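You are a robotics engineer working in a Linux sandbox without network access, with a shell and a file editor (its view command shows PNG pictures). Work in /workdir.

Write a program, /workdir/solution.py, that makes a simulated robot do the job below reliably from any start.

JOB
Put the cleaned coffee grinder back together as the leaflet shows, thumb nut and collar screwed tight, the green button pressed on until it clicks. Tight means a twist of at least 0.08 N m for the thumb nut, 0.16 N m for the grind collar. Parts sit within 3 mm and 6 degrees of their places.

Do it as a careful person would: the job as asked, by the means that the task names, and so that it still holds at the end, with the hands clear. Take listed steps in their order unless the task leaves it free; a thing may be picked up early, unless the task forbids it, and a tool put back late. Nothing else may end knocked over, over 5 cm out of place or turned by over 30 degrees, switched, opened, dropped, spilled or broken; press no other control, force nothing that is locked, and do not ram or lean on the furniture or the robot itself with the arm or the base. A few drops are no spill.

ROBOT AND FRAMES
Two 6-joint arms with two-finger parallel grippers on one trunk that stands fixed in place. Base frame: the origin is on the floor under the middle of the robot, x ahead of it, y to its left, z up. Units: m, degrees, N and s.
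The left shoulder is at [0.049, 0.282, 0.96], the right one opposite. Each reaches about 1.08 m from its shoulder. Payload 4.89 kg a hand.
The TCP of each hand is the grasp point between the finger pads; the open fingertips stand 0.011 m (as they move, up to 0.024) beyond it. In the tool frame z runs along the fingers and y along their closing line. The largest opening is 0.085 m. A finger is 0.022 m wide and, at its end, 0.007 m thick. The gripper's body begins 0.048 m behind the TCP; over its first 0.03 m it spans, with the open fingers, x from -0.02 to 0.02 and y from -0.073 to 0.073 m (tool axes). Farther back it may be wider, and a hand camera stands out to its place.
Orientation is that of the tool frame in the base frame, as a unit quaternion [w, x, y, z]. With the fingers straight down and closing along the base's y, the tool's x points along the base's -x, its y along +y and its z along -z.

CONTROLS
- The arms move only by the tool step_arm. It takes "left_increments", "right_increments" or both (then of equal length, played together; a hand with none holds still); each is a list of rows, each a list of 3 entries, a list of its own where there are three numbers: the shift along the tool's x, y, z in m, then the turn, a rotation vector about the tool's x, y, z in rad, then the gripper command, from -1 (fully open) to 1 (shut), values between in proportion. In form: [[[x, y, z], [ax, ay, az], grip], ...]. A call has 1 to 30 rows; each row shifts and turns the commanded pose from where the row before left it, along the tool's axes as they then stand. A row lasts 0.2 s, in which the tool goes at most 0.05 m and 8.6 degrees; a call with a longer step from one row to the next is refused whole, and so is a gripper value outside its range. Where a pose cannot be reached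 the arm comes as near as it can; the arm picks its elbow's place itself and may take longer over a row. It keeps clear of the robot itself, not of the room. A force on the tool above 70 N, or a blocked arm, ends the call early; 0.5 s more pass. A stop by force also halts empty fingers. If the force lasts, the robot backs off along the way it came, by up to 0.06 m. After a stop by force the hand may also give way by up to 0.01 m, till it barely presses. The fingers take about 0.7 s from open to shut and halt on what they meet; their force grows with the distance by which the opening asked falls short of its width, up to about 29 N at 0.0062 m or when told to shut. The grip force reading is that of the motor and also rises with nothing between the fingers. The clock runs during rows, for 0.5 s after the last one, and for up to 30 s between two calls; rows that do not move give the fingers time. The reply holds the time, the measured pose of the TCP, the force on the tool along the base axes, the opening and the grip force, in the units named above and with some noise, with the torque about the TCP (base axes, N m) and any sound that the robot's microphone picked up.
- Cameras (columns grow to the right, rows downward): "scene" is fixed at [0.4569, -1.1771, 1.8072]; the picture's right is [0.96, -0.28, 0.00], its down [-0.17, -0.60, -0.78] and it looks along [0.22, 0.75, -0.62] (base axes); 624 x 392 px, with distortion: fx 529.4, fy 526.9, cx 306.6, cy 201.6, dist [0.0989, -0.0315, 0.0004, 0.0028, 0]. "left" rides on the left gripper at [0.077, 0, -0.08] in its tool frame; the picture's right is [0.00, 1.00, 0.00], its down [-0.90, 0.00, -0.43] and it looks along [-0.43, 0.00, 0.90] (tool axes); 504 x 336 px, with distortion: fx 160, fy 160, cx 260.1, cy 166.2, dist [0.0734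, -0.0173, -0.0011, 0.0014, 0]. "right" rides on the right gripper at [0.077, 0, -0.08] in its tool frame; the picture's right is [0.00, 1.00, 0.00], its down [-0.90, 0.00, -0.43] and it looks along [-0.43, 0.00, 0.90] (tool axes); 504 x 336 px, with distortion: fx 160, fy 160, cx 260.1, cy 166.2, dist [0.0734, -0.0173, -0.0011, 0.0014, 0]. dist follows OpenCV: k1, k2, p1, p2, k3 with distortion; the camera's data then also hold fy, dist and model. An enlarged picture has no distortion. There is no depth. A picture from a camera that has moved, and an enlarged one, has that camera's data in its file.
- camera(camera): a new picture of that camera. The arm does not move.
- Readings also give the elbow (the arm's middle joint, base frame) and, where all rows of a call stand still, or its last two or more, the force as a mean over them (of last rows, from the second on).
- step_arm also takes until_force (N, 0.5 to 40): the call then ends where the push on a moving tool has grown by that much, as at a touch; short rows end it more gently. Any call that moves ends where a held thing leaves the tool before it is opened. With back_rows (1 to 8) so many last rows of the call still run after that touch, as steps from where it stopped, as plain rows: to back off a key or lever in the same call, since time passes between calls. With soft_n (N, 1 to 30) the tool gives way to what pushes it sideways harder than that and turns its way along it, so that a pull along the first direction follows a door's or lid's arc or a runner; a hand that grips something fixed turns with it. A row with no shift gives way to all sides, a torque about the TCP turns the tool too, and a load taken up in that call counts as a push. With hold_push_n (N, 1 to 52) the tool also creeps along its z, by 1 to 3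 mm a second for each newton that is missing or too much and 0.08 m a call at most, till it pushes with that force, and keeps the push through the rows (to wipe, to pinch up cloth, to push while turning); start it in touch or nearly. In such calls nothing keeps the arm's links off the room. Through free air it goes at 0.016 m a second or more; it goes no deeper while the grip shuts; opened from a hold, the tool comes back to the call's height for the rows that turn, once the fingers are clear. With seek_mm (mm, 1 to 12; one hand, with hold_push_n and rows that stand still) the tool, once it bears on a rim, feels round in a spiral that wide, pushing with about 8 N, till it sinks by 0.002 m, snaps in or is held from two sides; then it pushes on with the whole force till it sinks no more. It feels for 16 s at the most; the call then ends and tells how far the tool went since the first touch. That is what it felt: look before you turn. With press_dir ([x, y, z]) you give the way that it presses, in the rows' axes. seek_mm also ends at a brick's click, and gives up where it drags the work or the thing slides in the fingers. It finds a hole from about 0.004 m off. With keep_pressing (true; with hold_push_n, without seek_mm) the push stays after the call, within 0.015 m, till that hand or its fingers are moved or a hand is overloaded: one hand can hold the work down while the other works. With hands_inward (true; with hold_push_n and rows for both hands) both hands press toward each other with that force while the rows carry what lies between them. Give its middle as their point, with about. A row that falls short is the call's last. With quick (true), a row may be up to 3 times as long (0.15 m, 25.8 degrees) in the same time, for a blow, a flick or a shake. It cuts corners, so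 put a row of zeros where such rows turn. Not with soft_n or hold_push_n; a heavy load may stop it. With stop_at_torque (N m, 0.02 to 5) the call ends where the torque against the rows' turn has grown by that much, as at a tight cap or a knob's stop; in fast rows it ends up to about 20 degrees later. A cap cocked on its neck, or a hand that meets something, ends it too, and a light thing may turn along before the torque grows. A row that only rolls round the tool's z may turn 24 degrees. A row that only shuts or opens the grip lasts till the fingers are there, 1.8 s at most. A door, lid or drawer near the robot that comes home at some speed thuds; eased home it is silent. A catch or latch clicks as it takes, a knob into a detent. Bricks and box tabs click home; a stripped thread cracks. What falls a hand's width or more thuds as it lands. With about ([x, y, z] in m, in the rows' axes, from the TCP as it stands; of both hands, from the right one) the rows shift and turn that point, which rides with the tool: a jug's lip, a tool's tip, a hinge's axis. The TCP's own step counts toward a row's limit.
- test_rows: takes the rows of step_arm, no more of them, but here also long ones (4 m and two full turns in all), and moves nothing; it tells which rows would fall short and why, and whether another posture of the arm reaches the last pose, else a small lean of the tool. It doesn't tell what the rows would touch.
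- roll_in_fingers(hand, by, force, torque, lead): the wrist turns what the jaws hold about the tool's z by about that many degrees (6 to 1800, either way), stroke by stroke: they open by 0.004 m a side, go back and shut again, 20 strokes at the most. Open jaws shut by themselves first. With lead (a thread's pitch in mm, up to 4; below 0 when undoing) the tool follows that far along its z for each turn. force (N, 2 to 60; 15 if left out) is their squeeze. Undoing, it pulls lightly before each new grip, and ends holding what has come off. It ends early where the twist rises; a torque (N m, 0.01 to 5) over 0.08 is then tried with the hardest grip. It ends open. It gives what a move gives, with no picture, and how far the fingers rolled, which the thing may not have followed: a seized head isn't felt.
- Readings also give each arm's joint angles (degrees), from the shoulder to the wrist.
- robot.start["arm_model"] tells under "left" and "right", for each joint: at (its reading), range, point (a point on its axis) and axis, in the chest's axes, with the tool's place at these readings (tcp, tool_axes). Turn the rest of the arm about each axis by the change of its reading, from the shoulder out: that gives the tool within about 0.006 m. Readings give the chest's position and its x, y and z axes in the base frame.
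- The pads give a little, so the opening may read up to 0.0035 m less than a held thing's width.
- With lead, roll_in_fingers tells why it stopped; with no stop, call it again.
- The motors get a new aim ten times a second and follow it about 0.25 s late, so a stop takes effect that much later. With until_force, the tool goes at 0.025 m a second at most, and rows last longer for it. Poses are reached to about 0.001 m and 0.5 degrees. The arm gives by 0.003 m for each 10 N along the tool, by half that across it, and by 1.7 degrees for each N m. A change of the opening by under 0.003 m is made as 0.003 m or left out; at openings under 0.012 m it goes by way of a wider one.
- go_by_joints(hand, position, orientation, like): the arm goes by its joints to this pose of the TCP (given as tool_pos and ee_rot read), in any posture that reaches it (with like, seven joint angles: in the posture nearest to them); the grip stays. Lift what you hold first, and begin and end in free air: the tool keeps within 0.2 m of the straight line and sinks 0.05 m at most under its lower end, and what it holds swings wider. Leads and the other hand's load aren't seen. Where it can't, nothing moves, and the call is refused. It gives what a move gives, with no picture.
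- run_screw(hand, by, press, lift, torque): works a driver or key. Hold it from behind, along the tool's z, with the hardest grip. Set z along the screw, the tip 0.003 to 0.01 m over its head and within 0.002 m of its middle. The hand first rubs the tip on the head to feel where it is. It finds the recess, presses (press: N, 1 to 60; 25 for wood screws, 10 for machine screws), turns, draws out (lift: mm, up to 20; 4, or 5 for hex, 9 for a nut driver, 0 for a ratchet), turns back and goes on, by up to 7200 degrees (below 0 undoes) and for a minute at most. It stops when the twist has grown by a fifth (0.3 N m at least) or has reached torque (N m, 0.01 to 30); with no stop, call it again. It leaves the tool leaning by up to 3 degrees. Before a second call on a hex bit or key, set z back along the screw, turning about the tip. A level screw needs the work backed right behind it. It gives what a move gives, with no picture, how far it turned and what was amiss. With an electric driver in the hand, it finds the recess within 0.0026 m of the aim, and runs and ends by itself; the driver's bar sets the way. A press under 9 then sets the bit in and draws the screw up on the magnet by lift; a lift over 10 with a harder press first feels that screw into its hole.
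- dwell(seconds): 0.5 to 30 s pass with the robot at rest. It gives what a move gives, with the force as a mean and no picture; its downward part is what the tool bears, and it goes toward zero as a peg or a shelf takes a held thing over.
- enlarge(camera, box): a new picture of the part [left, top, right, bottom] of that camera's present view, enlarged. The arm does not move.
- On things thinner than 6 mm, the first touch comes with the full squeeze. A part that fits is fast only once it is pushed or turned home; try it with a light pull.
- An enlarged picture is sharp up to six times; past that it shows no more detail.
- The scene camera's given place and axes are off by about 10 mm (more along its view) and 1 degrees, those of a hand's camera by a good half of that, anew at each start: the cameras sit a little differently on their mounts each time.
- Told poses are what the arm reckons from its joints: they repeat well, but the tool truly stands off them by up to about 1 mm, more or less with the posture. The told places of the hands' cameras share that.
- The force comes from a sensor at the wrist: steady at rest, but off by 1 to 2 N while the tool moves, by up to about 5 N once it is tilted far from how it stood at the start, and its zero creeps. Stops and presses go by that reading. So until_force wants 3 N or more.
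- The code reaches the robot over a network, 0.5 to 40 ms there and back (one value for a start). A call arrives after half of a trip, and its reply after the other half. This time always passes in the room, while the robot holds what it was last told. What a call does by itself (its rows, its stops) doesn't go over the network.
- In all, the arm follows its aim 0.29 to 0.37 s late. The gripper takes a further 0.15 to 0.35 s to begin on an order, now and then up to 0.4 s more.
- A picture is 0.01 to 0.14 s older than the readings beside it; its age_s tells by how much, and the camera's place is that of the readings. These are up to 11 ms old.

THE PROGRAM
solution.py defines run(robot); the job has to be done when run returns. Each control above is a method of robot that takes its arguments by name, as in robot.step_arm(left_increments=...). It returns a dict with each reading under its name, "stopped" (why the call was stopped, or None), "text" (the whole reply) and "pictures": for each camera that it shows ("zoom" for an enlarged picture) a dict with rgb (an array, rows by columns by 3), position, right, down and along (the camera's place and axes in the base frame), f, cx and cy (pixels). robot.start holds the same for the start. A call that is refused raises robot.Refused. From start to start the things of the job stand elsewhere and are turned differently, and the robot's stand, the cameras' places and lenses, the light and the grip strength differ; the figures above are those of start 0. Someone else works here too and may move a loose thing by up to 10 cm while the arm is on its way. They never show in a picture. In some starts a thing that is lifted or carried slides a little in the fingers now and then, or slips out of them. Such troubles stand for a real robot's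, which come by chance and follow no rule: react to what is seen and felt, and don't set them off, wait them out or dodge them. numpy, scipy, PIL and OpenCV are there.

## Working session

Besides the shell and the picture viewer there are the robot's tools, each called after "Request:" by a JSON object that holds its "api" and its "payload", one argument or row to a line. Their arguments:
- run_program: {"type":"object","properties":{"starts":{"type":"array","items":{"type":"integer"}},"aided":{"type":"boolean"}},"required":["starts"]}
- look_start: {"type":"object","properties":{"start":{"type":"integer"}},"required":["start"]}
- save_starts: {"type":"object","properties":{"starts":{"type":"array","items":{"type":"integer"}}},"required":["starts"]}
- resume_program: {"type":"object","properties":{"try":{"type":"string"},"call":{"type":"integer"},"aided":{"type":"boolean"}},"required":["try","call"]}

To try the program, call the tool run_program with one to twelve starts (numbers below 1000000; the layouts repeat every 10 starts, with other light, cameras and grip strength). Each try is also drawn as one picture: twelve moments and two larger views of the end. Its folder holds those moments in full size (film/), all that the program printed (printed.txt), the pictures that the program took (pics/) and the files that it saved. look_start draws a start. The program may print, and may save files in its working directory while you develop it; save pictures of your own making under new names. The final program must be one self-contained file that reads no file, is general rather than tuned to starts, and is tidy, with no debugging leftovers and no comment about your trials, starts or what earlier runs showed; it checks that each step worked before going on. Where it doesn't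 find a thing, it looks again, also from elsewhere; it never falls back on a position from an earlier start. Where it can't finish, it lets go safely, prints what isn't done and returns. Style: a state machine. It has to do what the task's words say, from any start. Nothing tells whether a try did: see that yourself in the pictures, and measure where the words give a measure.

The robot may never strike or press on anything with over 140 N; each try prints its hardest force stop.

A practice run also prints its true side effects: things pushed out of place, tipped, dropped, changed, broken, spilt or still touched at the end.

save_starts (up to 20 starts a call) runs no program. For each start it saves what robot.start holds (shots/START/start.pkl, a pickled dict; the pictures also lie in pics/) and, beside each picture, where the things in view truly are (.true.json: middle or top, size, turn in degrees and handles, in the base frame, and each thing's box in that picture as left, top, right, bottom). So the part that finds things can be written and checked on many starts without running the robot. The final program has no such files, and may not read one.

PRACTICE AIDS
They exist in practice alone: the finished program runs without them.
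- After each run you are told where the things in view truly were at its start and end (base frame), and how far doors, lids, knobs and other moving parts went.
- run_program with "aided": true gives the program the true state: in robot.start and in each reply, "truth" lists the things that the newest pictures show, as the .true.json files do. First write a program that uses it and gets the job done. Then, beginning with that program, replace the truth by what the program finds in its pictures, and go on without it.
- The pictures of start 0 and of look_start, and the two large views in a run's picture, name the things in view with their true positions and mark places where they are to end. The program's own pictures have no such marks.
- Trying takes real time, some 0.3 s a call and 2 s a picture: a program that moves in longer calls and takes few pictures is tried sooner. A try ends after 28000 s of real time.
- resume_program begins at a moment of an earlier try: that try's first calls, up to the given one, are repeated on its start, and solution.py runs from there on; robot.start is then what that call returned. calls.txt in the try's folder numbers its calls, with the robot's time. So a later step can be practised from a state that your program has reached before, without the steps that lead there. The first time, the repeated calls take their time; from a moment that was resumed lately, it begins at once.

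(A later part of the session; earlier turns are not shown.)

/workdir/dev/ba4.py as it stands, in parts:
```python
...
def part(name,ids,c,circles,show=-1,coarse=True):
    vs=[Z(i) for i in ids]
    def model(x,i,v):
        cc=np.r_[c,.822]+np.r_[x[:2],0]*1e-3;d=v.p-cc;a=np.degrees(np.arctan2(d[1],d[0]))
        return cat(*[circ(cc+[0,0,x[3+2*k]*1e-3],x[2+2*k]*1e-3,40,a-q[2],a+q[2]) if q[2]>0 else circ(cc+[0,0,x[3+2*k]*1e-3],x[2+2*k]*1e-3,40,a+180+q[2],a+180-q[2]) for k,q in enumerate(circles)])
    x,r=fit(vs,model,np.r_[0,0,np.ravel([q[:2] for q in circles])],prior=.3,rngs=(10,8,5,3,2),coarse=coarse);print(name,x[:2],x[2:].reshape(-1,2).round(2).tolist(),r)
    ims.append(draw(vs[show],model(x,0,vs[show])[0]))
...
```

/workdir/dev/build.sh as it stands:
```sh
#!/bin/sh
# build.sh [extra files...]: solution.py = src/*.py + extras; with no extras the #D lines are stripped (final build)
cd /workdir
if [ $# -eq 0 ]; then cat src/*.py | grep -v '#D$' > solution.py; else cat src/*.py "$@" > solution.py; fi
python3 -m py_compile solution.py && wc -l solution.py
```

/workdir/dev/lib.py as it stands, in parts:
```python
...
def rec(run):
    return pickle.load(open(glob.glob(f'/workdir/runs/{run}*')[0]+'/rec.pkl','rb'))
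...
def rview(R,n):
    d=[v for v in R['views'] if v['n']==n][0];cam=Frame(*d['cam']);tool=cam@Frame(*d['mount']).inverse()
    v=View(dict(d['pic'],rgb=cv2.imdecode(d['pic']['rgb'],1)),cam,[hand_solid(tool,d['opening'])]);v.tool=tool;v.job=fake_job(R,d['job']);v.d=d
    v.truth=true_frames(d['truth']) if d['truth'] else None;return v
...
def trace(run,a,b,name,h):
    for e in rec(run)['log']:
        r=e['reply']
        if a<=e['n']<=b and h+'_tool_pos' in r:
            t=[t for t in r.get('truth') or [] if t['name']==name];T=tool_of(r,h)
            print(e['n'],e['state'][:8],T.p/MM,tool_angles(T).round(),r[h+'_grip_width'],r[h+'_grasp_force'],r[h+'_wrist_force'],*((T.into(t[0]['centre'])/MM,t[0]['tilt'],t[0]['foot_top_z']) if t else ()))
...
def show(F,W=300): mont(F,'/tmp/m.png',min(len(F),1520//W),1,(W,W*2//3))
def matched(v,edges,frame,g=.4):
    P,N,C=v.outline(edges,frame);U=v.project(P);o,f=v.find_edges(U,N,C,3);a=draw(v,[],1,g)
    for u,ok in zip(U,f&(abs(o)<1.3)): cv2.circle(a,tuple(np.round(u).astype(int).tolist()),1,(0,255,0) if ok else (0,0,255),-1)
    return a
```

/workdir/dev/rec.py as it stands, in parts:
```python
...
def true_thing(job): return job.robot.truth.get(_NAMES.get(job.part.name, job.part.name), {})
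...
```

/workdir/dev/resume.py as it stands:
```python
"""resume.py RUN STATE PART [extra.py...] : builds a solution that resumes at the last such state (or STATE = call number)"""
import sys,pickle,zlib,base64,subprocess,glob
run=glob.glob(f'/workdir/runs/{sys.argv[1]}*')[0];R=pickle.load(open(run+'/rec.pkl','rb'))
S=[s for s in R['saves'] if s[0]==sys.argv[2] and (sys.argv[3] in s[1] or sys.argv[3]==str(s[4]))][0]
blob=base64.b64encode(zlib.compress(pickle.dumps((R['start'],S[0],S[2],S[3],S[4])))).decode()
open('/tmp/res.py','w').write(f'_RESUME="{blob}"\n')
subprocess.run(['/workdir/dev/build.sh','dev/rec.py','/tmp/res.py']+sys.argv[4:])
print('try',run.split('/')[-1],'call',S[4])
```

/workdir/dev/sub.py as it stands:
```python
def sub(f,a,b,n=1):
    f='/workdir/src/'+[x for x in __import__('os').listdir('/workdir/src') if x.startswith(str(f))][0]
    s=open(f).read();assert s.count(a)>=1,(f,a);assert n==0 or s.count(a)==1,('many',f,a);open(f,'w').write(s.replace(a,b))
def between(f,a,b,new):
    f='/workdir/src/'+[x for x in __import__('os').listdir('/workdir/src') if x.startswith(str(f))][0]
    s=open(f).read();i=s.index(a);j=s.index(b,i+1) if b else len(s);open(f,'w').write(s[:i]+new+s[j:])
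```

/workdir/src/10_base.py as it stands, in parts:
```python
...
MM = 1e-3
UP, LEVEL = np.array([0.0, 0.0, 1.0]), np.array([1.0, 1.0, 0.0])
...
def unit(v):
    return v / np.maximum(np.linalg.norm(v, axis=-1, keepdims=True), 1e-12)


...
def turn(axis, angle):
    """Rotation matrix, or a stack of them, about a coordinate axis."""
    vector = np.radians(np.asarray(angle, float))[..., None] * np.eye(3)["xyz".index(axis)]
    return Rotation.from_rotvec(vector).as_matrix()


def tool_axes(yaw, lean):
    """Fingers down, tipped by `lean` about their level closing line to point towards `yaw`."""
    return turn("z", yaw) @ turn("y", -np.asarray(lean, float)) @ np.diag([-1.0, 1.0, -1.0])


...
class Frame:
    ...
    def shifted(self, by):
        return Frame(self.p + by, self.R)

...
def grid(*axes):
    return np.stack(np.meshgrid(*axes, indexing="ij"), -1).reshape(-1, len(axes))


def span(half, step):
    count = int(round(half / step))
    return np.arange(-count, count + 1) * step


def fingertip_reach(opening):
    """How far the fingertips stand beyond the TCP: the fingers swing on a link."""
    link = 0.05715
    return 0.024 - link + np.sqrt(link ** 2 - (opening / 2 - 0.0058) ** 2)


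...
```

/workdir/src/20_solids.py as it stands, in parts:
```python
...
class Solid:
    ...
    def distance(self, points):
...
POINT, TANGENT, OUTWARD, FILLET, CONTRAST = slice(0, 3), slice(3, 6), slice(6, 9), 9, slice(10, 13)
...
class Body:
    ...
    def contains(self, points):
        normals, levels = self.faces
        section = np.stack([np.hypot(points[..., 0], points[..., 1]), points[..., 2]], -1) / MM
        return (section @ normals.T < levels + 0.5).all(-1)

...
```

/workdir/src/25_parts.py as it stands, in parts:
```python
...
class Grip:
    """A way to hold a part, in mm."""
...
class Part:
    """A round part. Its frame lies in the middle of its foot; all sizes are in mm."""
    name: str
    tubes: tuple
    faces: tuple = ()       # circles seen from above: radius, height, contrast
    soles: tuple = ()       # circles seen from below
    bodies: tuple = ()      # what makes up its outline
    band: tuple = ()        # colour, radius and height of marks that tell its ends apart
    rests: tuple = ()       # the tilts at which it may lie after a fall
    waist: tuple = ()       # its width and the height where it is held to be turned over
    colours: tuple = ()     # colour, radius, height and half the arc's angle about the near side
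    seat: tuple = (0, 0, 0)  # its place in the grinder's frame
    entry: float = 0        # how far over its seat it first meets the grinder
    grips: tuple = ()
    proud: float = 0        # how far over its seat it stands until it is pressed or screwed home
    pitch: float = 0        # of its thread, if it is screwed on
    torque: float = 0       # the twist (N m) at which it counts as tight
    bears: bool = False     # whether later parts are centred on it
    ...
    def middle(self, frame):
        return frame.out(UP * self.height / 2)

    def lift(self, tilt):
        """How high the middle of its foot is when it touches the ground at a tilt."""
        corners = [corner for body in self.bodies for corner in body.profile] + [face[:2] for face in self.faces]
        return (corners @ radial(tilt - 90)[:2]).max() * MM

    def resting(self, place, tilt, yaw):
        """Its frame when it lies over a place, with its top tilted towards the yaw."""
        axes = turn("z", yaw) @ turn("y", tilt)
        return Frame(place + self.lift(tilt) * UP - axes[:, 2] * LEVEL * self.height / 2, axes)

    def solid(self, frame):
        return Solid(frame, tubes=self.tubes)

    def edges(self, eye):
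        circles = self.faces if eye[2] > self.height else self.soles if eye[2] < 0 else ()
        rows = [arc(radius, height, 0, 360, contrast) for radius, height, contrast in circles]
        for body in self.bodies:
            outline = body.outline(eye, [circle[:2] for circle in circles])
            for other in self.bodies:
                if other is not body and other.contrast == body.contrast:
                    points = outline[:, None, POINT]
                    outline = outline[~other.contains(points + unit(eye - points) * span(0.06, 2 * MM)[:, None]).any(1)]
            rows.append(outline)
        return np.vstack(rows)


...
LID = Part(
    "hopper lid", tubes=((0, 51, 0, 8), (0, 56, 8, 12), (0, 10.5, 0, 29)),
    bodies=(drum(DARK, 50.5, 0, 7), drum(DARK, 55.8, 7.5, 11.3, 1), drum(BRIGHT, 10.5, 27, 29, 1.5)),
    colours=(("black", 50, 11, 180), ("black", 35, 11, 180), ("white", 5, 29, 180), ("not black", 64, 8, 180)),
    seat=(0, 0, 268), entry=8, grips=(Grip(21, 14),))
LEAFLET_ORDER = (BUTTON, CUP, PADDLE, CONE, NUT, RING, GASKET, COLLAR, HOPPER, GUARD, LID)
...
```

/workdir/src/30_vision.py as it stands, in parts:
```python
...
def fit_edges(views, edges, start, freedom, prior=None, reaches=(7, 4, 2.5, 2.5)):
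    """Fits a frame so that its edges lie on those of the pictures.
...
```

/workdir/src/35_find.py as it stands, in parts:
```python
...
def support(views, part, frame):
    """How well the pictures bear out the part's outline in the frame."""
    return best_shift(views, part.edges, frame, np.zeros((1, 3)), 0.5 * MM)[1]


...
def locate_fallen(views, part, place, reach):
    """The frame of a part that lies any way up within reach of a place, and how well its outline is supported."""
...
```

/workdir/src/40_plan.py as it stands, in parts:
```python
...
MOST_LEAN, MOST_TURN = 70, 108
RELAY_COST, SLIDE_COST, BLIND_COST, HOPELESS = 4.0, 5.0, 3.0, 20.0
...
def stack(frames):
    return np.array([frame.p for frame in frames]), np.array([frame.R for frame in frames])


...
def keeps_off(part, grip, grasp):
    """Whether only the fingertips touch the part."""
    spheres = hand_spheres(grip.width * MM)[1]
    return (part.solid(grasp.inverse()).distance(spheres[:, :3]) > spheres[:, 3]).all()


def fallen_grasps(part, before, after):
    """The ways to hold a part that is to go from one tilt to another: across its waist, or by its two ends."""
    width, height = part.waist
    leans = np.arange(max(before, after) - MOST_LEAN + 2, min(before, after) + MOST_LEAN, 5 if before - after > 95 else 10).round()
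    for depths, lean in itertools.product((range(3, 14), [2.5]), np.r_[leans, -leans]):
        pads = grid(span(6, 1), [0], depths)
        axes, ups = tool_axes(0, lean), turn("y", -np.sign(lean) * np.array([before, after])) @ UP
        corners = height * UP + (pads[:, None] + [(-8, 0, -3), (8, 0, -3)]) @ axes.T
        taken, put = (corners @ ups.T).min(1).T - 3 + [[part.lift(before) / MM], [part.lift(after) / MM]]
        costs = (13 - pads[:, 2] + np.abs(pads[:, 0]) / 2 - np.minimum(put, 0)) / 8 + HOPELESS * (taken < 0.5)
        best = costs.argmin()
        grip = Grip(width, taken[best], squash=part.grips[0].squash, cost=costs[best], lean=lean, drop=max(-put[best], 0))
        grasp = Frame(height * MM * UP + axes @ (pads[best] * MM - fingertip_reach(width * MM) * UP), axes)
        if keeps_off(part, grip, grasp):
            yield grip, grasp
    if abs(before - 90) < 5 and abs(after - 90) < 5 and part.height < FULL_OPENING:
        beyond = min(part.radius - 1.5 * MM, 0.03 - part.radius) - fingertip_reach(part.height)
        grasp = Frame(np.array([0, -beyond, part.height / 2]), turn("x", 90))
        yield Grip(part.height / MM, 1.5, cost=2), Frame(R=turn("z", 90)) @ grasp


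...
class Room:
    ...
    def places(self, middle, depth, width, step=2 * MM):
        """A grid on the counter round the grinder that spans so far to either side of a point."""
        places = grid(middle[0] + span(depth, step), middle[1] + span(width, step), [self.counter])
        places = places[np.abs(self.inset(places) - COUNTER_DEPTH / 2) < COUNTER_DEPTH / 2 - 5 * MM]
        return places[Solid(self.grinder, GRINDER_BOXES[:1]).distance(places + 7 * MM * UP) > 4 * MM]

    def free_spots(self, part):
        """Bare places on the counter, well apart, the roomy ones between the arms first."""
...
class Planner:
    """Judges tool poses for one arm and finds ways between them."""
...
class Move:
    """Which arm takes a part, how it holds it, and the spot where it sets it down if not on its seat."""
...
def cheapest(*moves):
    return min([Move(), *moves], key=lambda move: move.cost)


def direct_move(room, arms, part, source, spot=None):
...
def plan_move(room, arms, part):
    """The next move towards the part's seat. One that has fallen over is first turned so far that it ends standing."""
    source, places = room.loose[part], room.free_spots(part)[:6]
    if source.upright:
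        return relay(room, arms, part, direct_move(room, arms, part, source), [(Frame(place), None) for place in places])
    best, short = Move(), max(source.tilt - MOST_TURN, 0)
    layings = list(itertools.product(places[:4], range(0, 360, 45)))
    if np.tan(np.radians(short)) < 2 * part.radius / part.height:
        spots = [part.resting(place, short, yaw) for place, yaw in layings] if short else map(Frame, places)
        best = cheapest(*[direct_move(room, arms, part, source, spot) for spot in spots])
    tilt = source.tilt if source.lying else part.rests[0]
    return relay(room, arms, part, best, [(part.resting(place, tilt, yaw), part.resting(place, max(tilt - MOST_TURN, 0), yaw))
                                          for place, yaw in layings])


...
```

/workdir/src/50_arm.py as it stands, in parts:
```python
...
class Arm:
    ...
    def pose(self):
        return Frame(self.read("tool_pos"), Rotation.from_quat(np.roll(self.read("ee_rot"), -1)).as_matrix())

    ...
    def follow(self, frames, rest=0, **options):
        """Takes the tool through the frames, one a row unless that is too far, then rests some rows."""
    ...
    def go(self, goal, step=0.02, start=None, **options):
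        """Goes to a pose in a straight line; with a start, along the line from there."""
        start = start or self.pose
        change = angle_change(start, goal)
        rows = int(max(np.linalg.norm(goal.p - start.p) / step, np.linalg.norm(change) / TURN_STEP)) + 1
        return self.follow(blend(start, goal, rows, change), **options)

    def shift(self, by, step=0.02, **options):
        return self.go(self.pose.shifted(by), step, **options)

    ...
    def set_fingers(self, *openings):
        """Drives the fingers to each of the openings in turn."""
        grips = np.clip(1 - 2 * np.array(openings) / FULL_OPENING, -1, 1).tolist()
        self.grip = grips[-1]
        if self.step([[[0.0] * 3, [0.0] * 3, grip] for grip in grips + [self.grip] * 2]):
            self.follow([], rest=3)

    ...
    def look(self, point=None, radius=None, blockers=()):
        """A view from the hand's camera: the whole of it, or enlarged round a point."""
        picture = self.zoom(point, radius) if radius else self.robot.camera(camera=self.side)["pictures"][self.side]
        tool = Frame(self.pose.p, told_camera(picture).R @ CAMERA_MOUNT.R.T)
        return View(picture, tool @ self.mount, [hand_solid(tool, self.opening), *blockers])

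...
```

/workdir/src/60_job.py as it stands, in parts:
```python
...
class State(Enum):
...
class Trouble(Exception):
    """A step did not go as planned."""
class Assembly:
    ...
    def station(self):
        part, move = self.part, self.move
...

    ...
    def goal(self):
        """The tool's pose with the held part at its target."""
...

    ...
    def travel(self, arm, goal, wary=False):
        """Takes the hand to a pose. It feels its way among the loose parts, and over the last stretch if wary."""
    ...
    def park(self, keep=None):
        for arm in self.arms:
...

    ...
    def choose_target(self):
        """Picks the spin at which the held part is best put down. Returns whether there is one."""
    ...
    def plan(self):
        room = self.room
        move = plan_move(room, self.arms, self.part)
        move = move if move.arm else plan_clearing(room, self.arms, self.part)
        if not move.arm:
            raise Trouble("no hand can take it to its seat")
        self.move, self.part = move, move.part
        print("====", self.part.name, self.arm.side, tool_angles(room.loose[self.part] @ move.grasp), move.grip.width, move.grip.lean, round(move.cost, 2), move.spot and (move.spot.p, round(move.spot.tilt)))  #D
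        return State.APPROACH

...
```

```bash
cd /workdir && python3 - <<'E'
import sys; sys.path.insert(0,'dev')
from sub import *
sub(25,'''    "hopper lid", tubes=((0, 51, 0, 8), (0, 56, 8, 12), (0, 10.5, 0, 29)),
''','''    "hopper lid", tubes=((47, 51, 0, 8), (0, 56, 8, 12), (0, 10.5, 8, 29)),
''')
sub(25,'''    seat=(0, 0, 268), entry=8,''','''    band=("white", 5, 29), rests=(159, 180), waist=(3, 2, 49), seat=(0, 0, 268), entry=8,''')
E
dev/py <<'E'
R=rec('050_start112')
print([(v['n'],v['state']) for v in R['views'] if v['n']>514][:60])
t=[v for v in R['views'] if v['n']==602][0]['truth']['hopper lid'];print(t)
F=[]
for n in (598,602):
    v=rview(R,n);f=LID.resting(np.r_[t['centre'][:2],.822],180,0)
    f2,q=fit_edges([v],LID.edges,f,(3,3,.5,0,0,0));print((f2.p-f.p)/MM,q,support([v],LID,f2))
    F.append(matched(v,LID.edges,f2))
show(F,750)
E
```

```text
[(521, 'survey:hopper lid'), (522, 'survey:hopper lid'), (523, 'survey:hopper lid'), (524, 'survey:hopper lid'), (525, 'search:hopper lid'), (526, 'search:hopper lid'), (527, 'search:hopper lid'), (528, 'search:hopper lid'), (529, 'search:hopper lid'), (530, 'search:hopper lid'), (531, 'search:hopper lid'), (532, 'search:hopper lid'), (533, 'search:hopper lid'), (534, 'search:hopper lid'), (535, 'search:hopper lid'), (536, 'search:hopper lid'), (537, 'search:hopper lid'), (538, 'search:hopper lid'), (539, 'search:hopper lid'), (540, 'search:hopper lid'), (541, 'search:hopper lid'), (542, 'search:hopper lid'), (543, 'search:hopper lid'), (544, 'search:hopper lid'), (545, 'search:hopper lid'), (546, 'search:hopper lid'), (547, 'search:hopper lid'), (548, 'search:hopper lid'), (549, 'search:hopper lid'), (550, 'search:hopper lid'), (551, 'search:hopper lid'), (552, 'search:hopper lid'), (555, 'search:hopper lid'),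 (556, 'search:hopper lid'), (557, 'search:hopper lid'), (558, 'search:hopper lid'), (559, 'search:hopper lid'), (560, 'search:hopper lid'), (561, 'search:hopper lid'), (562, 'search:hopper lid'), (563, 'search:hopper lid'), (564, 'search:hopper lid'), (565, 'search:hopper lid'), (566, 'search:hopper lid'), (567, 'search:hopper lid'), (568, 'search:hopper lid'), (569, 'search:hopper lid'), (570, 'search:hopper lid'), (571, 'search:hopper lid'), (572, 'search:hopper lid'), (573, 'search:hopper lid'), (574, 'search:hopper lid'), (575, 'search:hopper lid'), (576, 'search:hopper lid'), (577, 'search:hopper lid'), (578, 'search:hopper lid'), (579, 'search:hopper lid'), (582, 'search:hopper lid'), (583, 'search:hopper lid'), (584, 'search:hopper lid')]
{'name': 'hopper lid', 'centre': [0.661, -0.151, 0.837], 'size': [0.112, 0.112, 0.029], 'yaw': -137.0, 'tilt': 180, 'foot_top_z': [0.822, 0.851]}
[ 0.2   0.2  -0.82] 0.4068965517241379 0.297877387345502
[-1.91 -0.44 -0.51] 0.5357142857142857 0.40950215118756567
```

View /tmp/m.png

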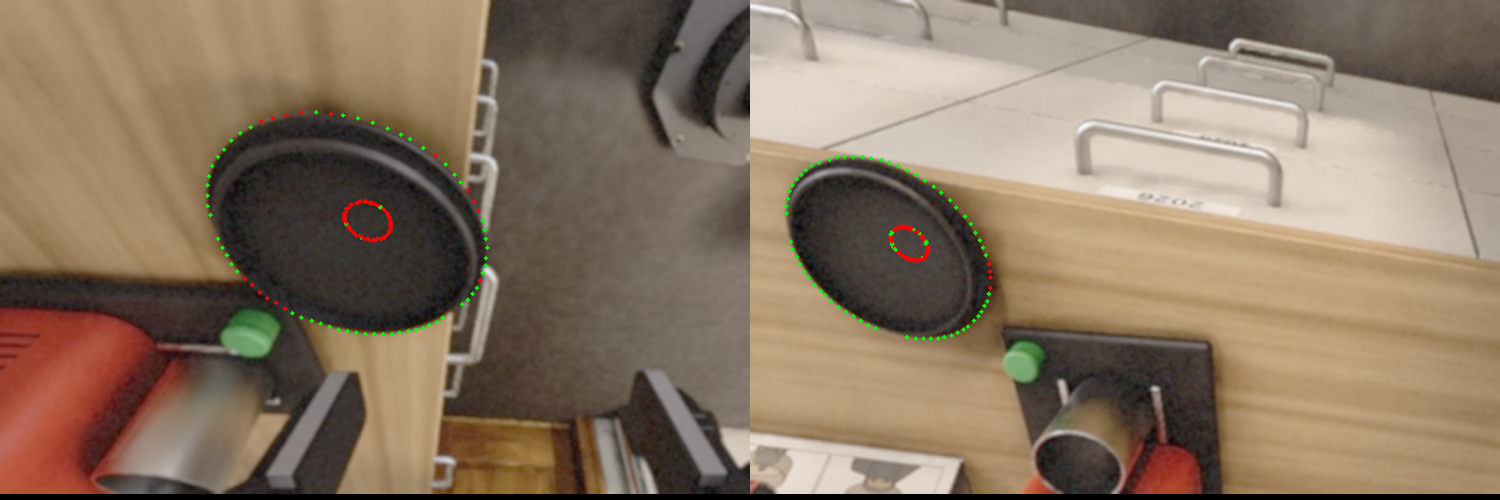

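```bash
cd /workdir && cat > dev/x_lid.py <<'E'
def _HOOK(job):
    job.load=None
    c=np.array([.661,-.151,.851]); job.room.loose[LID]=LID.resting(np.r_[c[:2],.822],180,0)
    arm=job.arms[1]; job.park(arm); arm.set_fingers(0)
    tip=fingertip_reach(0)
    job.travel(arm,Frame(c+(tip+.03)*UP,tool_axes(0,0)))
    arm.shift(-.042*UP,.002,until_force=3)
    print('middle',(arm.pose.p-c)/MM-tip/MM*UP,arm.force)
    arm.shift(.03*UP)
    arm.look(c,.08); print(true_thing(job))
E
python3 dev/resume.py 050_start112 recover 514 dev/x_lid.py
```

```text
2250 solution.py
try 050_start112 call 514
```

Request:
{"api": "resume_program", "payload": {
  "try": "050_start112",
  "call": 514,
  "aided": true
}}

```text
start 112: the program ran to its end; ended at 1135 s after 6 calls; force stops 0; side effects: none; picture: runs/051_start112/film.png
truly, at the start (base frame, m): grinder body middle [0.82, -0.048, 0.917], turned -95.0 degrees; paddle wheel middle [0.73, 0.1, 0.828], turned 35.0 degrees; cone burr middle [0.805, 0.069, 0.831], turned -111.0 degrees; ring burr middle [0.876, 0.087, 0.835], turned -9.0 degrees; gasket middle [0.994, 0.012, 0.827], turned -77.0 degrees; bean hopper middle [0.711, -0.205, 0.864], turned -74.0 degrees; finger guard middle [0.746, 0.324, 0.849], turned -161.0 degrees; hopper lid middle [0.642, -0.528, 0.836], turned 164.0 degrees; grounds cup middle [1.001, 0.223, 0.857], turned -166.0 degrees; thumb nut middle [0.753, -0.358, 0.829], turned 104.0 degrees; grind collar middle [0.825, 0.236, 0.847], turned 112.0 degrees; start button middle [0.901, 0.177, 0.829], turned 84.0 degrees
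truly, at the end (base frame, m): 
truly, parts that move: top workshop drawer slides from 0 (shut) to 306 (open) mm: 0 at the start, 0 to 0 on the way, 0 at the end; top plan drawer slides from 0 (shut) to 306 (open) mm: 0 at the start, 0 to 0 on the way, 0 at the end; third workshop drawer slides from 0 (shut) to 306 (open) mm: 0 at the start, 0 to 0 on the way, 0 at the end; third plan drawer slides from 0 (shut) to 306 (open) mm: 0 at the start, 0 to 0 on the way, 0 at the end; top guest drawer slides from 0 (shut) to 306 (open) mm: 0 at the start, 0 to 0 on the way, 0 at the end; third guest drawer slides from 0 (shut) to 306 (open) mm: 0 at the start, 0 to 0 on the way, 0 at the end; top spare drawer slides from 0 (shut) to 306 (open) mm: 0 at the start, 0 to 0 on the way, 0 at the end
last  calls 520 time 1135.3 cpu 1
```

```bash
cd /workdir && cat runs/051_start112/log.txt
```

```text
   [518] stop: row 22 (right hand): touch
middle [-0.1  0.2 -6.7] [ 0.6 -0.1  1.1]
{'name': 'hopper lid', 'centre': [0.661, -0.151, 0.837], 'size': [0.112, 0.112, 0.029], 'yaw': -137.0, 'tilt': 180, 'foot_top_z': [0.822, 0.851]}
```

```bash
cd /workdir && python3 - <<'E'
import sys; sys.path.insert(0,'dev')
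from sub import *
sub(25,'''                if other is not body and other.contrast == body.contrast:
                    points = outline[:, None, POINT]
                    outline = outline[~other.contains(points + unit(eye - points) * span(0.06, 2 * MM)[:, None]).any(1)]
''','''                if other is not body:
                    points = outline[:, None, POINT]
                    steps = np.arange(-0.06 if other.contrast == body.contrast else 0, 0.061, 2 * MM)
                    outline = outline[~other.contains(points + unit(eye - points) * steps[:, None]).any(1)]
''')
sub(25,'''    waist: tuple = ()       # its width and the height where it is held to be turned over''','''    waist: tuple = ()       # width, height and offset of where it is held to be turned over''')
sub(25,'waist=(3, 2, 49)','waist=(4, 1.5, 49)')
sub(25,'tubes=((47, 51, 0, 8), (0, 56, 8, 12), (0, 10.5, 8, 29))','tubes=((47, 51, 0, 7), (0, 56, 7, 12), (0, 10.5, 7, 29))')
between(40,'def fallen_grasps','    if abs(before - 90)','''def fallen_grasps(part, before, after):
    """The ways to hold a part that is to go from one tilt to another: by its waist, or by its two ends."""
    width, height, offset = (*part.waist, 0)[:3]
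    least, most = max(before, after) - MOST_LEAN + 2, min(before, after) + MOST_LEAN
    leans = np.arange(least, most, 5 if before - after > 95 else 10).round()
    for depths, lean, aside in itertools.product((range(3, 14), [2.5]), np.r_[leans, -leans], {offset, -offset}):
        pads = grid(span(6, 1), [0], depths)
        axes, ups = tool_axes(0, lean), turn("y", -np.sign(lean) * np.array([before, after])) @ UP
        corners = height * UP + (pads[:, None] + [(-8, 0, -3), (8, 0, -3)]) @ axes.T
        taken, put = (corners @ ups.T).min(1).T - 3 + [[part.lift(before) / MM], [part.lift(after) / MM]]
        blocked = (taken < 0.5) | bool(offset) & (part.solid(Frame()).distance(corners * MM).min(1) < 4 * MM)
        costs = (13 - pads[:, 2] + np.abs(pads[:, 0]) / 2 - np.minimum(put, 0)) / 8 + HOPELESS * blocked
        best = costs.argmin()
        grip = Grip(width, taken[best], squash=part.grips[0].squash, cost=costs[best], lean=lean, drop=max(-put[best], 0))
        grasp = Frame(np.array([0, aside, height]) * MM + axes @ (pads[best] * MM - fingertip_reach(width * MM) * UP), axes)
        if keeps_off(part, grip, grasp):
            yield grip, grasp
''')
E
dev/py <<'E'
R=rec('050_start112')
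t=[v for v in R['views'] if v['n']==602][0]['truth']['hopper lid']
V=[rview(R,n) for n in (598,602)]
for vs in ([V[0]],[V[1]],V):
    f,s=locate_fallen(vs,LID,np.r_[t['centre'][:2],.822]+(.01,.02,0),.05);print(LID.middle(f)/MM,f.tilt,s)
for b in (180,159):
  for g,f in fallen_grasps(LID,b,b-108): print(b,g.lean,round(g.cost,2),round(g.height,1),g.drop,f.p/MM)
E
cd dev && python3 t_right.py fall 10 lid
```

```text
 lies hopper lid 180/0:0.57 159/14:0.31 159/26:0.28 0/0:0.22
[ 661.21 -150.8   836.5 ] 180.0 0.5655777259658864
 lies hopper lid 180/0:0.80 159/-109:0.58 159/-119:0.56 0/0:0.42
[ 659.04 -151.58  836.5 ] 180.0 0.8048390106770382
 lies hopper lid 180/0:0.66 159/-142:0.36 159/-153:0.34 0/0:0.26
[ 659.36 -152.03  836.5 ] 180.0 0.6558971296306233
180 127 20.0 12.1 0 [-8.68 49.   -5.04]
180 127 20.0 12.1 0 [ -8.68 -49.    -5.04]
180 132 1.62 23.0 0 [-11.5   49.   -16.93]
180 132 1.62 23.0 0 [-11.5  -49.   -16.93]
180 137 1.62 23.1 0 [ -9.85  49.   -17.86]
180 137 1.62 23.1 0 [ -9.85 -49.   -17.86]
180 -127 20.0 12.1 0 [ 8.68 49.   -5.04]
180 -127 20.0 12.1 0 [  8.68 -49.    -5.04]
180 -132 1.62 23.0 0 [ 11.5   49.   -16.93]
180 -132 1.62 23.0 0 [ 11.5  -49.   -16.93]
180 -137 1.62 23.1 0 [  9.85  49.   -17.86]
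180 -137 1.62 23.1 0 [  9.85 -49.   -17.86]
180 117 21.31 17.6 0 [-19.04  49.    -8.2 ]
180 117 21.31 17.6 0 [-19.04 -49.    -8.2 ]
180 122 1.69 23.1 0 [-14.95  49.   -14.91]
180 122 1.69 23.1 0 [-14.95 -49.   -14.91]
180 127 1.69 23.2 0 [-13.46  49.   -16.15]
180 127 1.69 23.2 0 [-13.46 -49.   -16.15]
180 132 1.69 23.3 0 [-11.87  49.   -17.26]
180 132 1.69 23.3 0 [-11.87 -49.   -17.26]
180 137 1.69 23.5 0 [-10.19  49.   -18.22]
180 137 1.69 23.5 0 [-10.19 -49.   -18.22]
180 -117 21.31 17.6 0 [19.04 49.   -8.2 ]
180 -117 21.31 17.6 0 [ 19.04 -49.    -8.2 ]
180 -122 1.69 23.1 0 [ 14.95  49.   -14.91]
180 -122 1.69 23.1 0 [ 14.95 -49.   -14.91]
180 -127 1.69 23.2 0 [ 13.46  49.   -16.15]
180 -127 1.69 23.2 0 [ 13.46 -49.   -16.15]
180 -132 1.69 23.3 0 [ 11.87  49.   -17.26]
180 -132 1.69 23.3 0 [ 11.87 -49.   -17.26]
180 -137 1.69 23.5 0 [ 10.19  49.   -18.22]
180 -137 1.69 23.5 0 [ 10.19 -49.   -18.22]
159 116 21.31 20.8 0 [-19.21  49.    -7.87]
159 116 21.31 20.8 0 [-19.21 -49.    -7.87]
159 -116 21.31 20.8 0 [19.21 49.   -7.87]
159 -116 21.31 20.8 0 [ 19.21 -49.    -7.87]
hopper lid 159 fail 10/10 0X(0.84,-0.60,w28,g51,l5) 1X(0.72,-0.42,w31,g30,l7) 2X(0.63,-0.48,w35,g38,l13) 3X(0.64,-0.71,w31,g54,l10) 4X(0.78,-0.17,w35,g30,l11) 5X(0.64,-0.60,w34,g31,l10) 6X(0.85,-0.60,w26,g57,l10) 7X(0.83,-0.57,w33,g40,l9) 8X(0.77,-0.17,w35,g24,l11) 9X(0.74,-0.49,w29,g44,l7) 9
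hopper lid 180 fail 0/10 0l 1l 2l 3l 4l 5l 6l 7l 8l 9l 122
```

```bash
cd /workdir && python3 - <<'E'
import sys; sys.path.insert(0,'dev')
from sub import *
between(40,'    best, short = Move(), max(source.tilt','    tilt = source.tilt if source.lying','''    best, layings = Move(), list(itertools.product(places[:4], range(0, 360, 45)))
    for short in np.maximum(source.tilt - MOST_TURN + np.array([0, 20]), 0):
        if not best.arm and np.radians(short) < np.arctan(2 * part.radius / part.height):
            spots = [part.resting(place, short, yaw) for place, yaw in layings] if short else map(Frame, places)
            best = cheapest(*[direct_move(room, arms, part, source, spot) for spot in spots])
''')
sub(60,'''        if not move.arm:
            raise Trouble("no hand can take it to its seat")''','''        if not move.arm:
            del room.loose[self.part]
            raise Trouble("no hand can take it to its seat")''')
E
cd dev && python3 t_right.py fall 4 lid; cd ..; python3 dev/resume.py 050_start112 recover 514
```

```text
hopper lid 159 fail 0/4 0l 1l 2l 3l 12
hopper lid 180 fail 0/4 0l 1l 2l 3l 43
2244 solution.py
try 050_start112 call 514
```

Request:
{"api": "resume_program", "payload": {
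  "try": "050_start112",
  "call": 514,
  "aided": true
}}

```text
start 112: the program ran to its end; ended at 1221 s after 52 calls; force stops 0; side effects: none; picture: runs/052_start112/film.png
truly, at the start (base frame, m): grinder body middle [0.82, -0.048, 0.917], turned -95.0 degrees; paddle wheel middle [0.73, 0.1, 0.828], turned 35.0 degrees; cone burr middle [0.805, 0.069, 0.831], turned -111.0 degrees; ring burr middle [0.876, 0.087, 0.835], turned -9.0 degrees; gasket middle [0.994, 0.012, 0.827], turned -77.0 degrees; bean hopper middle [0.711, -0.205, 0.864], turned -74.0 degrees; finger guard middle [0.746, 0.324, 0.849], turned -161.0 degrees; hopper lid middle [0.642, -0.528, 0.836], turned 164.0 degrees; grounds cup middle [1.001, 0.223, 0.857], turned -166.0 degrees; thumb nut middle [0.753, -0.358, 0.829], turned 104.0 degrees; grind collar middle [0.825, 0.236, 0.847], turned 112.0 degrees; start button middle [0.901, 0.177, 0.829], turned 84.0 degrees
truly, at the end (base frame, m): grinder body middle [0.82, -0.048, 0.917], turned -95.0 degrees; bean hopper middle [0.859, -0.052, 1.054], turned -68.0 degrees; hopper lid middle [0.86, -0.052, 1.104], turned 180.0 degrees; grounds cup middle [0.775, -0.045, 0.871], turned -170.0 degrees; grind collar middle [0.86, -0.052, 0.997], turned 116.0 degrees; start button middle [0.735, -0.093, 0.844], turned 87.0 degrees
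truly, parts that move: top plan drawer slides from 0 (shut) to 306 (open) mm: 0 at the start, 0 to 0 on the way, 0 at the end; top workshop drawer slides from 0 (shut) to 306 (open) mm: 0 at the start, 0 to 0 on the way, 0 at the end; third plan drawer slides from 0 (shut) to 306 (open) mm: 0 at the start, 0 to 0 on the way, 0 at the end; third workshop drawer slides from 0 (shut) to 306 (open) mm: 0 at the start, 0 to 0 on the way, 0 at the end
last finish:hopper lid calls 566 time 1221.0 cpu 11
```

```bash
cd /workdir && cut -c1-220 runs/052_start112/log.txt | head -80
```

```text
[514] recover [515] carry [517] set_down  in hand [-0.15 -0.3   0.04] 0.0 0.79
   [520] stop: row 4 (right hand): touch
[522] next_part [522] survey grinder scores [np.float64(0.39), np.float64(0.37), np.float64(0.34), np.float64(0.33)] 0.38 [  8. -12.   0.]
grinder [858.17 -52.04 822.24] 174.834248593114
[531] search  seen hopper lid [ 0.33 -0.77] 0.76
missing []
[540] next_part [540] inspect  lies hopper lid 0/0:1.16 159/115:0.48 180/0:0.47 159/167:0.30
 truly [-0.14 -0.11  0.74] 0
 lies hopper lid 0/0:1.13 180/0:0.32 159/122:0.31 159/124:0.31
 truly [-0.23  0.    0.74] 0
[547] plan ==== hopper lid right [165.  30.   0.] 21 -30 1.17 None
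[547] approach  seen hopper lid [-0.53  1.05] 0.91
[552] grasp  width 0.0216 31.4 [-0.13  1.07  1.6 ] [0.03 0.21 0.34]
[555] carry [556] align  grinder [ 1.    0.59 -0.04] -0.94 0.63
 in hand [-0.58 -0.28  0.48] 0.0 0.77
[561] seat    [562] stop: row 16 (right hand): touch
 down [ 0.11 -0.56 -0.27] [0.2 0.6 1.7]
[562] release [564] check  sits [ 0.16 -0.53 -0.27] 0.0 0.91 True
    truth xy [-0.2  0.5] z [268. 297.] tilt 0 yaw -85 body [0.82, -0.048] -95.0
[565] next_part [565] finish The grinder is put together.
```

```bash
cd /workdir && grep -n -A14 "==== hopper lid" runs/050_start112/log.txt | cut -c1-220 | head -30; dev/py <<'E'
for r in ('050_start112','051_start112','052_start112'):
    print(r)
    for h in ('right',): trace(r,511,520,'hopper lid',h)
E
```

```text
211:[506] next_part [506] plan ==== hopper lid right [-142.5   30.     0. ] 21 -30 1.17 None
212-[506] approach  seen hopper lid [1.03 0.99] 0.95
213-[510] grasp  width 0.0216 31.7 [-0.82  0.67  0.6 ] [0.28 0.25 0.54]
214-[513] carry    [514] stop: row 11 (right hand): the held thing left the tool
215-   [514] >> heard: thud
216-hopper lid: it slipped out of the fingers
217-[514] recover [515] survey grinder scores [np.float64(0.42), np.float64(0.37), np.float64(0.36), np.float64(0.33)] 0.39 [  8. -10.   0.]
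218-grinder [858.24 -51.37 822.37] 175.0278592397107
219-[524] search  lies hopper lid 0/0:0.34
220- lies hopper lid 0/0:0.21
221- lies hopper lid 0/0:0.25
222- lies hopper lid 0/0:0.34
223- lies hopper lid 0/0:0.22
224- lies hopper lid 0/0:0.20
225- lies hopper lid 0/0:0.22
050_start112
511 grasp:ho [ 637.4 -530.5  862.6] [-143.   30.   -0.] 0.0368 0.1 [-0.8, 0.7, 0.4] [-8.92  0.83 25.59] 0 [0.822, 0.851]
512 grasp:ho [ 637.4 -530.5  862.6] [-143.   30.   -0.] 0.0216 31.7 [-0.8, 0.7, 0.4] [-7.92  0.08 25.02] 0 [0.822, 0.851]
513 grasp:ho [ 637.5 -530.5  901.5] [-143.   30.   -0.] 0.0216 31.9 [-0.4, 0.6, -1.2] [-7.23  0.58 25.3 ] 0 [0.861, 0.89]
514 carry:ho [ 703.1 -257.7 1106.1] [-141.   30.   -0.] 0.0 26.3 [-0.5, 0.5, -0.5] [-104.28 -104.06  240.13] 170 [0.818, 0.874]
515 recover: [ 703.  -257.6 1106.2] [-141.   30.   -0.] 0.0 25.5 [-1.1, 0.9, -0.3] [-105.23 -108.86  250.34] 180 [0.822, 0.851]
516 survey:h [ 479.7 -499.2 1199.9] [-15.  -0.  -0.] 0.0 25.7 [-0.6, 0.0, -0.1] [-82.88 385.12 361.42] 180 [0.822, 0.851]
517 survey:h [ 719.5 -330.7 1191.1] [  0. -15.  -0.] 0.0 26.1 [-0.3, 0.3, 0.8] [146.78 180.32 327.17] 180 [0.822, 0.851]
518 survey:h [ 719.4 -330.8 1191.3] [  0. -15.  -0.] 0.0849 0.0 [-0.5, 0.4, 0.7] [146.73 180.42 327.39] 180 [0.822, 0.851]
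519 survey:h [ 719.8 -331.2 1190.9] [  0. -15.  -0.] 0.0849 0.1 [-0.1, 0.0, 0.1] [147.02 180.82 326.9 ] 180 [0.822, 0.851]
520 survey:h [ 719.8 -331.2 1190.8] [  0. -15.  -0.] 0.0849 0.0 [-0.6, 0.0, 0.2] [146.99 180.82 326.8 ] 180 [0.822, 0.851]
051_start112
515  [ 703.3 -257.6 1106.3] [-141.   30.   -0.] 0.0 25.9 [-1.1, 1.0, -0.3] [-105.48 -109.05  250.31] 180 [0.822, 0.851]
516  [ 661.2 -151.5  944.3] [ 0.  0. -0.] 0.0 25.9 [0.1, -0.1, -0.1] [  0.2    1.14 107.3 ] 180 [0.822, 0.851]
517  [ 661.  -150.7  905. ] [-0. -0.  0.] 0.0 25.9 [-0.3, -0.4, 0.9] [ 0.27 -0.44 68.  ] 180 [0.822, 0.851]
518  [ 660.9 -150.8  868. ] [-0. -0.  0.] 0.0 21.7 [0.6, -0.1, 1.1] [ 0.02 -0.26 31.  ] 180 [0.822, 0.851]
519  [ 661.1 -150.8  897.4] [-0. -0.  0.] 0.0 25.5 [0.2, 0.0, -0.1]
052_start112
515 recover: [ 752.5  -54.7 1158.3] [-140.   30.   -0.] 0.0216 32.3 [-0.2, 0.4, -0.5] [-7.62  0.78 26.02] 0 [1.117, 1.147]
516 carry:ho [734.2 163.4 941.8] [-127.   30.   -0.] 0.0216 32.0 [-0.8, 0.4, -0.7] [-7.32  1.11 25.59] 0 [0.901, 0.93]
517 carry:ho [736.8 164.  902.8] [-128.   30.   -0.] 0.0216 31.6 [-0.3, 0.5, -1.1] [-7.83  0.35 26.45] 0 [0.862, 0.891]
519 set_down [735.9 164.6 867.3] [-128.   30.   -0.] 0.0216 31.7 [-0.4, 0.5, -0.9] [-7.51  1.42 26.05] 0 [0.826, 0.856]
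520 set_down [736.  164.5 862.6] [-128.   30.   -0.] 0.0216 31.8 [-0.3, 0.4, 0.6] [-7.23  1.23 25.43] 0 [0.822, 0.851]
```

Request:
{"api": "resume_program", "payload": {
  "try": "051_start112",
  "call": 519,
  "aided": true
}}

```text
start 112: the program ran to its end; ended at 1236 s after 52 calls; force stops 0; side effects: none; picture: runs/053_start112/film.png
truly, at the start (base frame, m): grinder body middle [0.82, -0.048, 0.917], turned -95.0 degrees; paddle wheel middle [0.73, 0.1, 0.828], turned 35.0 degrees; cone burr middle [0.805, 0.069, 0.831], turned -111.0 degrees; ring burr middle [0.876, 0.087, 0.835], turned -9.0 degrees; gasket middle [0.994, 0.012, 0.827], turned -77.0 degrees; bean hopper middle [0.711, -0.205, 0.864], turned -74.0 degrees; finger guard middle [0.746, 0.324, 0.849], turned -161.0 degrees; hopper lid middle [0.642, -0.528, 0.836], turned 164.0 degrees; grounds cup middle [1.001, 0.223, 0.857], turned -166.0 degrees; thumb nut middle [0.753, -0.358, 0.829], turned 104.0 degrees; grind collar middle [0.825, 0.236, 0.847], turned 112.0 degrees; start button middle [0.901, 0.177, 0.829], turned 84.0 degrees
truly, at the end (base frame, m): grinder body middle [0.82, -0.048, 0.917], turned -95.0 degrees; bean hopper middle [0.859, -0.052, 1.054], turned -68.0 degrees; hopper lid middle [0.86, -0.053, 1.104], turned -136.0 degrees; grounds cup middle [0.775, -0.045, 0.871], turned -170.0 degrees; grind collar middle [0.86, -0.052, 0.997], turned 116.0 degrees; start button middle [0.735, -0.093, 0.844], turned 87.0 degrees
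truly, parts that move: top plan drawer slides from 0 (shut) to 306 (open) mm: 0 at the start, 0 to 0 on the way, 0 at the end; third plan drawer slides from 0 (shut) to 306 (open) mm: 0 at the start, 0 to 0 on the way, 0 at the end; top workshop drawer slides from 0 (shut) to 306 (open) mm: 0 at the start, 0 to 0 on the way, 0 at the end; third workshop drawer slides from 0 (shut) to 306 (open) mm: 0 at the start, 0 to 0 on the way, 0 at the end
last finish:hopper lid calls 566 time 1236.3 cpu 10
```

```bash
cd /workdir && cut -c1-220 runs/053_start112/log.txt | head -80
```

```text
[514] recover [515] carry [517] set_down  in hand [ 0.97 -0.71  1.63] 0.0 0.67
   [520] stop: row 4 (right hand): touch
[522] next_part [522] survey grinder scores [np.float64(0.39), np.float64(0.36), np.float64(0.34), np.float64(0.32)] 0.37 [  8. -12.   0.]
grinder [858.23 -51.94 822.19] 174.6865927419454
[531] search  seen hopper lid [ 0.24 -0.76] 0.78
missing []
[540] next_part [540] inspect  lies hopper lid 0/0:1.14 180/0:0.45 159/164:0.30 159/162:0.28
 truly [-0.04  0.07  0.69] 0
 lies hopper lid 0/0:1.13 180/0:0.38 159/127:0.29 159/128:0.29
 truly [-0.13  0.11  0.69] 0
[547] plan ==== hopper lid right [165.  30.   0.] 21 -30 1.17 None
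[547] approach  seen hopper lid [-0.23  1.16] 0.89
[552] grasp  width 0.0216 31.7 [-0.43  1.11  1.4 ] [-0.26 -0.31  0.1 ]
[555] carry [556] align  grinder [1.02 0.55 0.  ] -0.45 0.67
 in hand [-0.34  0.27 -0.05] 0.0 0.77
[561] seat    [562] stop: row 16 (right hand): touch
 down [-0.11  0.38  2.09] [-0.4  0.4  2.2]
[562] release [564] check  sits [-0.26  0.37 -0.2 ] 0.0 0.9 True
    truth xy [-0.28  1.49] z [268. 297.] tilt 0 yaw -41 body [0.82, -0.048] -95.0
[565] next_part [565] finish The grinder is put together.
```

```bash
cd /workdir && cat > dev/x_lid.py <<'E'
def _HOOK(job):
    arm=job.arm; arm.follow([],rest=2); print('holding',arm.holding)
    if arm.holding:
        ok=False
        for tilt,place,yaw in itertools.product((98,),job.room.free_spots(LID),range(0,360,45)):
            job.move.spot=LID.resting(place,tilt,yaw)
            if job.choose_target(): ok=True;break
        print('spot',ok,place,yaw)
        job.travel(arm,job.goal.shifted(job.station.track[-1]))
        arm.shift(-.15*UP,.004,until_force=3)
        arm.set_fingers(.06); arm.shift(-.04*arm.pose.R[:,2],.01,until_force=8); arm.shift(.1*UP,.02,until_force=8)
        arm.look(); print(true_thing(job))
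    job.load=None; job.run(State.RECOVER)
E
python3 dev/resume.py 050_start112 recover 514 dev/x_lid.py
```

```text
2257 solution.py
try 050_start112 call 514
```

Request:
{"api": "resume_program", "payload": {
  "try": "050_start112",
  "call": 514,
  "aided": true
}}

```text
start 112: the program ran to its end; ended at 1123 s after 1 calls; force stops 0; side effects: grinder lid is still touched; picture: runs/054_start112/film.png
truly, at the start (base frame, m): grinder body middle [0.82, -0.048, 0.917], turned -95.0 degrees; paddle wheel middle [0.73, 0.1, 0.828], turned 35.0 degrees; cone burr middle [0.805, 0.069, 0.831], turned -111.0 degrees; ring burr middle [0.876, 0.087, 0.835], turned -9.0 degrees; gasket middle [0.994, 0.012, 0.827], turned -77.0 degrees; bean hopper middle [0.711, -0.205, 0.864], turned -74.0 degrees; finger guard middle [0.746, 0.324, 0.849], turned -161.0 degrees; hopper lid middle [0.642, -0.528, 0.836], turned 164.0 degrees; grounds cup middle [1.001, 0.223, 0.857], turned -166.0 degrees; thumb nut middle [0.753, -0.358, 0.829], turned 104.0 degrees; grind collar middle [0.825, 0.236, 0.847], turned 112.0 degrees; start button middle [0.901, 0.177, 0.829], turned 84.0 degrees
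truly, at the end (base frame, m): grinder body middle [0.82, -0.048, 0.917], turned -95.0 degrees; bean hopper middle [0.859, -0.052, 1.054], turned -68.0 degrees; finger guard middle [0.859, -0.053, 1.046], turned -175.0 degrees; hopper lid middle [0.758, -0.051, 1.132], turned 166.0 degrees; grounds cup middle [0.775, -0.045, 0.871], turned -170.0 degrees; grind collar middle [0.86, -0.052, 0.997], turned 116.0 degrees; start button middle [0.735, -0.093, 0.844], turned 87.0 degrees; leaflet middle [0.888, -0.401, 0.955], turned -100.0 degrees
EXC  Trouble('there is no free way for the arm')
last  calls 515 time 1122.8 cpu 3
```

```bash
cd /workdir && cut -c1-220 runs/054_start112/log.txt | head -80
```

```text
holding True
spot False [ 0.7  -0.37  0.82] 315
Traceback (most recent call last):
  File "solution.py", line 2234, in run
    if _HOOK: _HOOK(job)
              ~~~~~^^^^^
  File "solution.py", line 2253, in _HOOK
    job.travel(arm,job.goal.shifted(job.station.track[-1]))
    ~~~~~~~~~~^^^^^^^^^^^^^^^^^^^^^^^^^^^^^^^^^^^^^^^^^^^^^
  File "solution.py", line 1631, in travel
    raise Trouble("there is no free way for the arm")
<run_path>.Trouble: there is no free way for the arm
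```

```bash
cd /workdir && cat > dev/x_lid.py <<'E'
def _HOOK(job):
    global MOST_LEAN
    arm=job.arm; arm.follow([],rest=2); print('holding',arm.holding)
    if arm.holding:
        MOST_LEAN=95
        for z,yaw in itertools.product((.92,.94,.96,.98,1.0),(0,30,60,-30)):
            g=Frame(np.array([.72,.17,z]),tool_axes(yaw,85))
            c=Planner(arm,job.room).costs(*stack([g]),arm.opening,job.load)[0]
            if c<5: break
        print(z,yaw,c)
        job.travel(arm,g)
        arm.set_fingers(.06); arm.shift(.2*UP,.02,until_force=8)
        arm.go(Frame(np.array([.6,-.1,1.15]),tool_axes(0,15)),.04)
        MOST_LEAN=70
        arm.look(); print(true_thing(job))
    job.load=None; job.run(State.RECOVER)
E
python3 dev/resume.py 050_start112 recover 514 dev/x_lid.py
```

```text
2260 solution.py
try 050_start112 call 514
```

Request:
{"api": "resume_program", "payload": {
  "try": "050_start112",
  "call": 514,
  "aided": true
}}

```text
start 112: the program ran to its end; ended at 1134 s after 7 calls; force stops 3, the hardest at 214 N; side effects: samples plan4 is still touched; picture: runs/055_start112/film.png
truly, at the start (base frame, m): grinder body middle [0.82, -0.048, 0.917], turned -95.0 degrees; paddle wheel middle [0.73, 0.1, 0.828], turned 35.0 degrees; cone burr middle [0.805, 0.069, 0.831], turned -111.0 degrees; ring burr middle [0.876, 0.087, 0.835], turned -9.0 degrees; gasket middle [0.994, 0.012, 0.827], turned -77.0 degrees; bean hopper middle [0.711, -0.205, 0.864], turned -74.0 degrees; finger guard middle [0.746, 0.324, 0.849], turned -161.0 degrees; hopper lid middle [0.642, -0.528, 0.836], turned 164.0 degrees; grounds cup middle [1.001, 0.223, 0.857], turned -166.0 degrees; thumb nut middle [0.753, -0.358, 0.829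], turned 104.0 degrees; grind collar middle [0.825, 0.236, 0.847], turned 112.0 degrees; start button middle [0.901, 0.177, 0.829], turned 84.0 degrees
truly, at the end (base frame, m): grinder body middle [0.82, -0.048, 0.917], turned -95.0 degrees; bean hopper middle [0.859, -0.052, 1.054], turned -68.0 degrees; hopper lid middle [0.795, 0.055, 0.845], turned -99.0 degrees; grounds cup middle [0.775, -0.045, 0.871], turned -170.0 degrees; grind collar middle [0.86, -0.052, 0.997], turned 116.0 degrees; start button middle [0.735, -0.093, 0.844], turned 87.0 degrees; top plan drawer middle [0.759, -0.014, 0.693], slid to -0.0 (shut 0.0, open 0.306); top workshop drawer middle [0.829, 0.4, 0.693], slid to 0.0 (shut 0.0, open 0.306); third plan drawer middle [0.759, -0.014, 0.513], slid to 0.0 (shut 0.0, open 0.306); third workshop drawer middle [0.829, 0.4, 0.513], slid to 0.0 (shut 0.0, open 0.306)
truly, parts that move: top plan drawer slides from 0 (shut) to 306 (open) mm: 0 at the start, 0 to 0 on the way, -0 at the end; top workshop drawer slides from 0 (shut) to 306 (open) mm: 0 at the start, 0 to 0 on the way, 0 at the end; third plan drawer slides from 0 (shut) to 306 (open) mm: 0 at the start, 0 to 0 on the way, 0 at the end; third workshop drawer slides from 0 (shut) to 306 (open) mm: 0 at the start, 0 to 0 on the way, 0 at the end
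last finish:hopper lid calls 521 time 1134.2 cpu 3
```

```bash
cd /workdir && cut -c1-220 runs/055_start112/log.txt | head -80
```

```text
holding True
0.96 -30 3.803583041309528
   [517] stop: row 1 (right hand): the force on the tool passed its limit at 214 N (the readings are from after the stop)
   [517] >> heard: thud
   [518] stop: row 1 (right hand): the force on the tool passed its limit at 180 N (the readings are from after the stop)
   [519] stop: row 1 (right hand): touch
   [520] stop: row 1 (right hand): the force on the tool passed its limit at 115 N (the readings are from after the stop)
{'name': 'hopper lid', 'centre': [0.794, 0.055, 0.845], 'size': [0.112, 0.112, 0.029], 'yaw': -99.0, 'tilt': 10, 'foot_top_z': [0.82, 0.87]}
[521] recover [521] survey hopper lid: there is no free way for the arm
[521] recover [521] survey hopper lid: there is no free way for the arm
[521] recover [521] survey hopper lid: there is no free way for the arm
[521] recover [521] survey hopper lid: there is no free way for the arm
[521] recover [521] survey hopper lid: there is no free way for the arm
[521] recover [521] survey hopper lid: there is no free way for the arm
[521] recover [521] survey hopper lid: there is no free way for the arm
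[521] recover [521] survey hopper lid: there is no free way for the arm
[521] recover [521] survey hopper lid: there is no free way for the arm
[521] recover [521] survey hopper lid: there is no free way for the arm
[521] recover [521] survey hopper lid: there is no free way for the arm
[521] recover [521] survey hopper lid: there is no free way for the arm
[521] recover [521] survey hopper lid: there is no free way for the arm
[521] give_up [521] finish hopper lid: there is no free way for the arm
Not done: still to be fitted are hopper lid.
```

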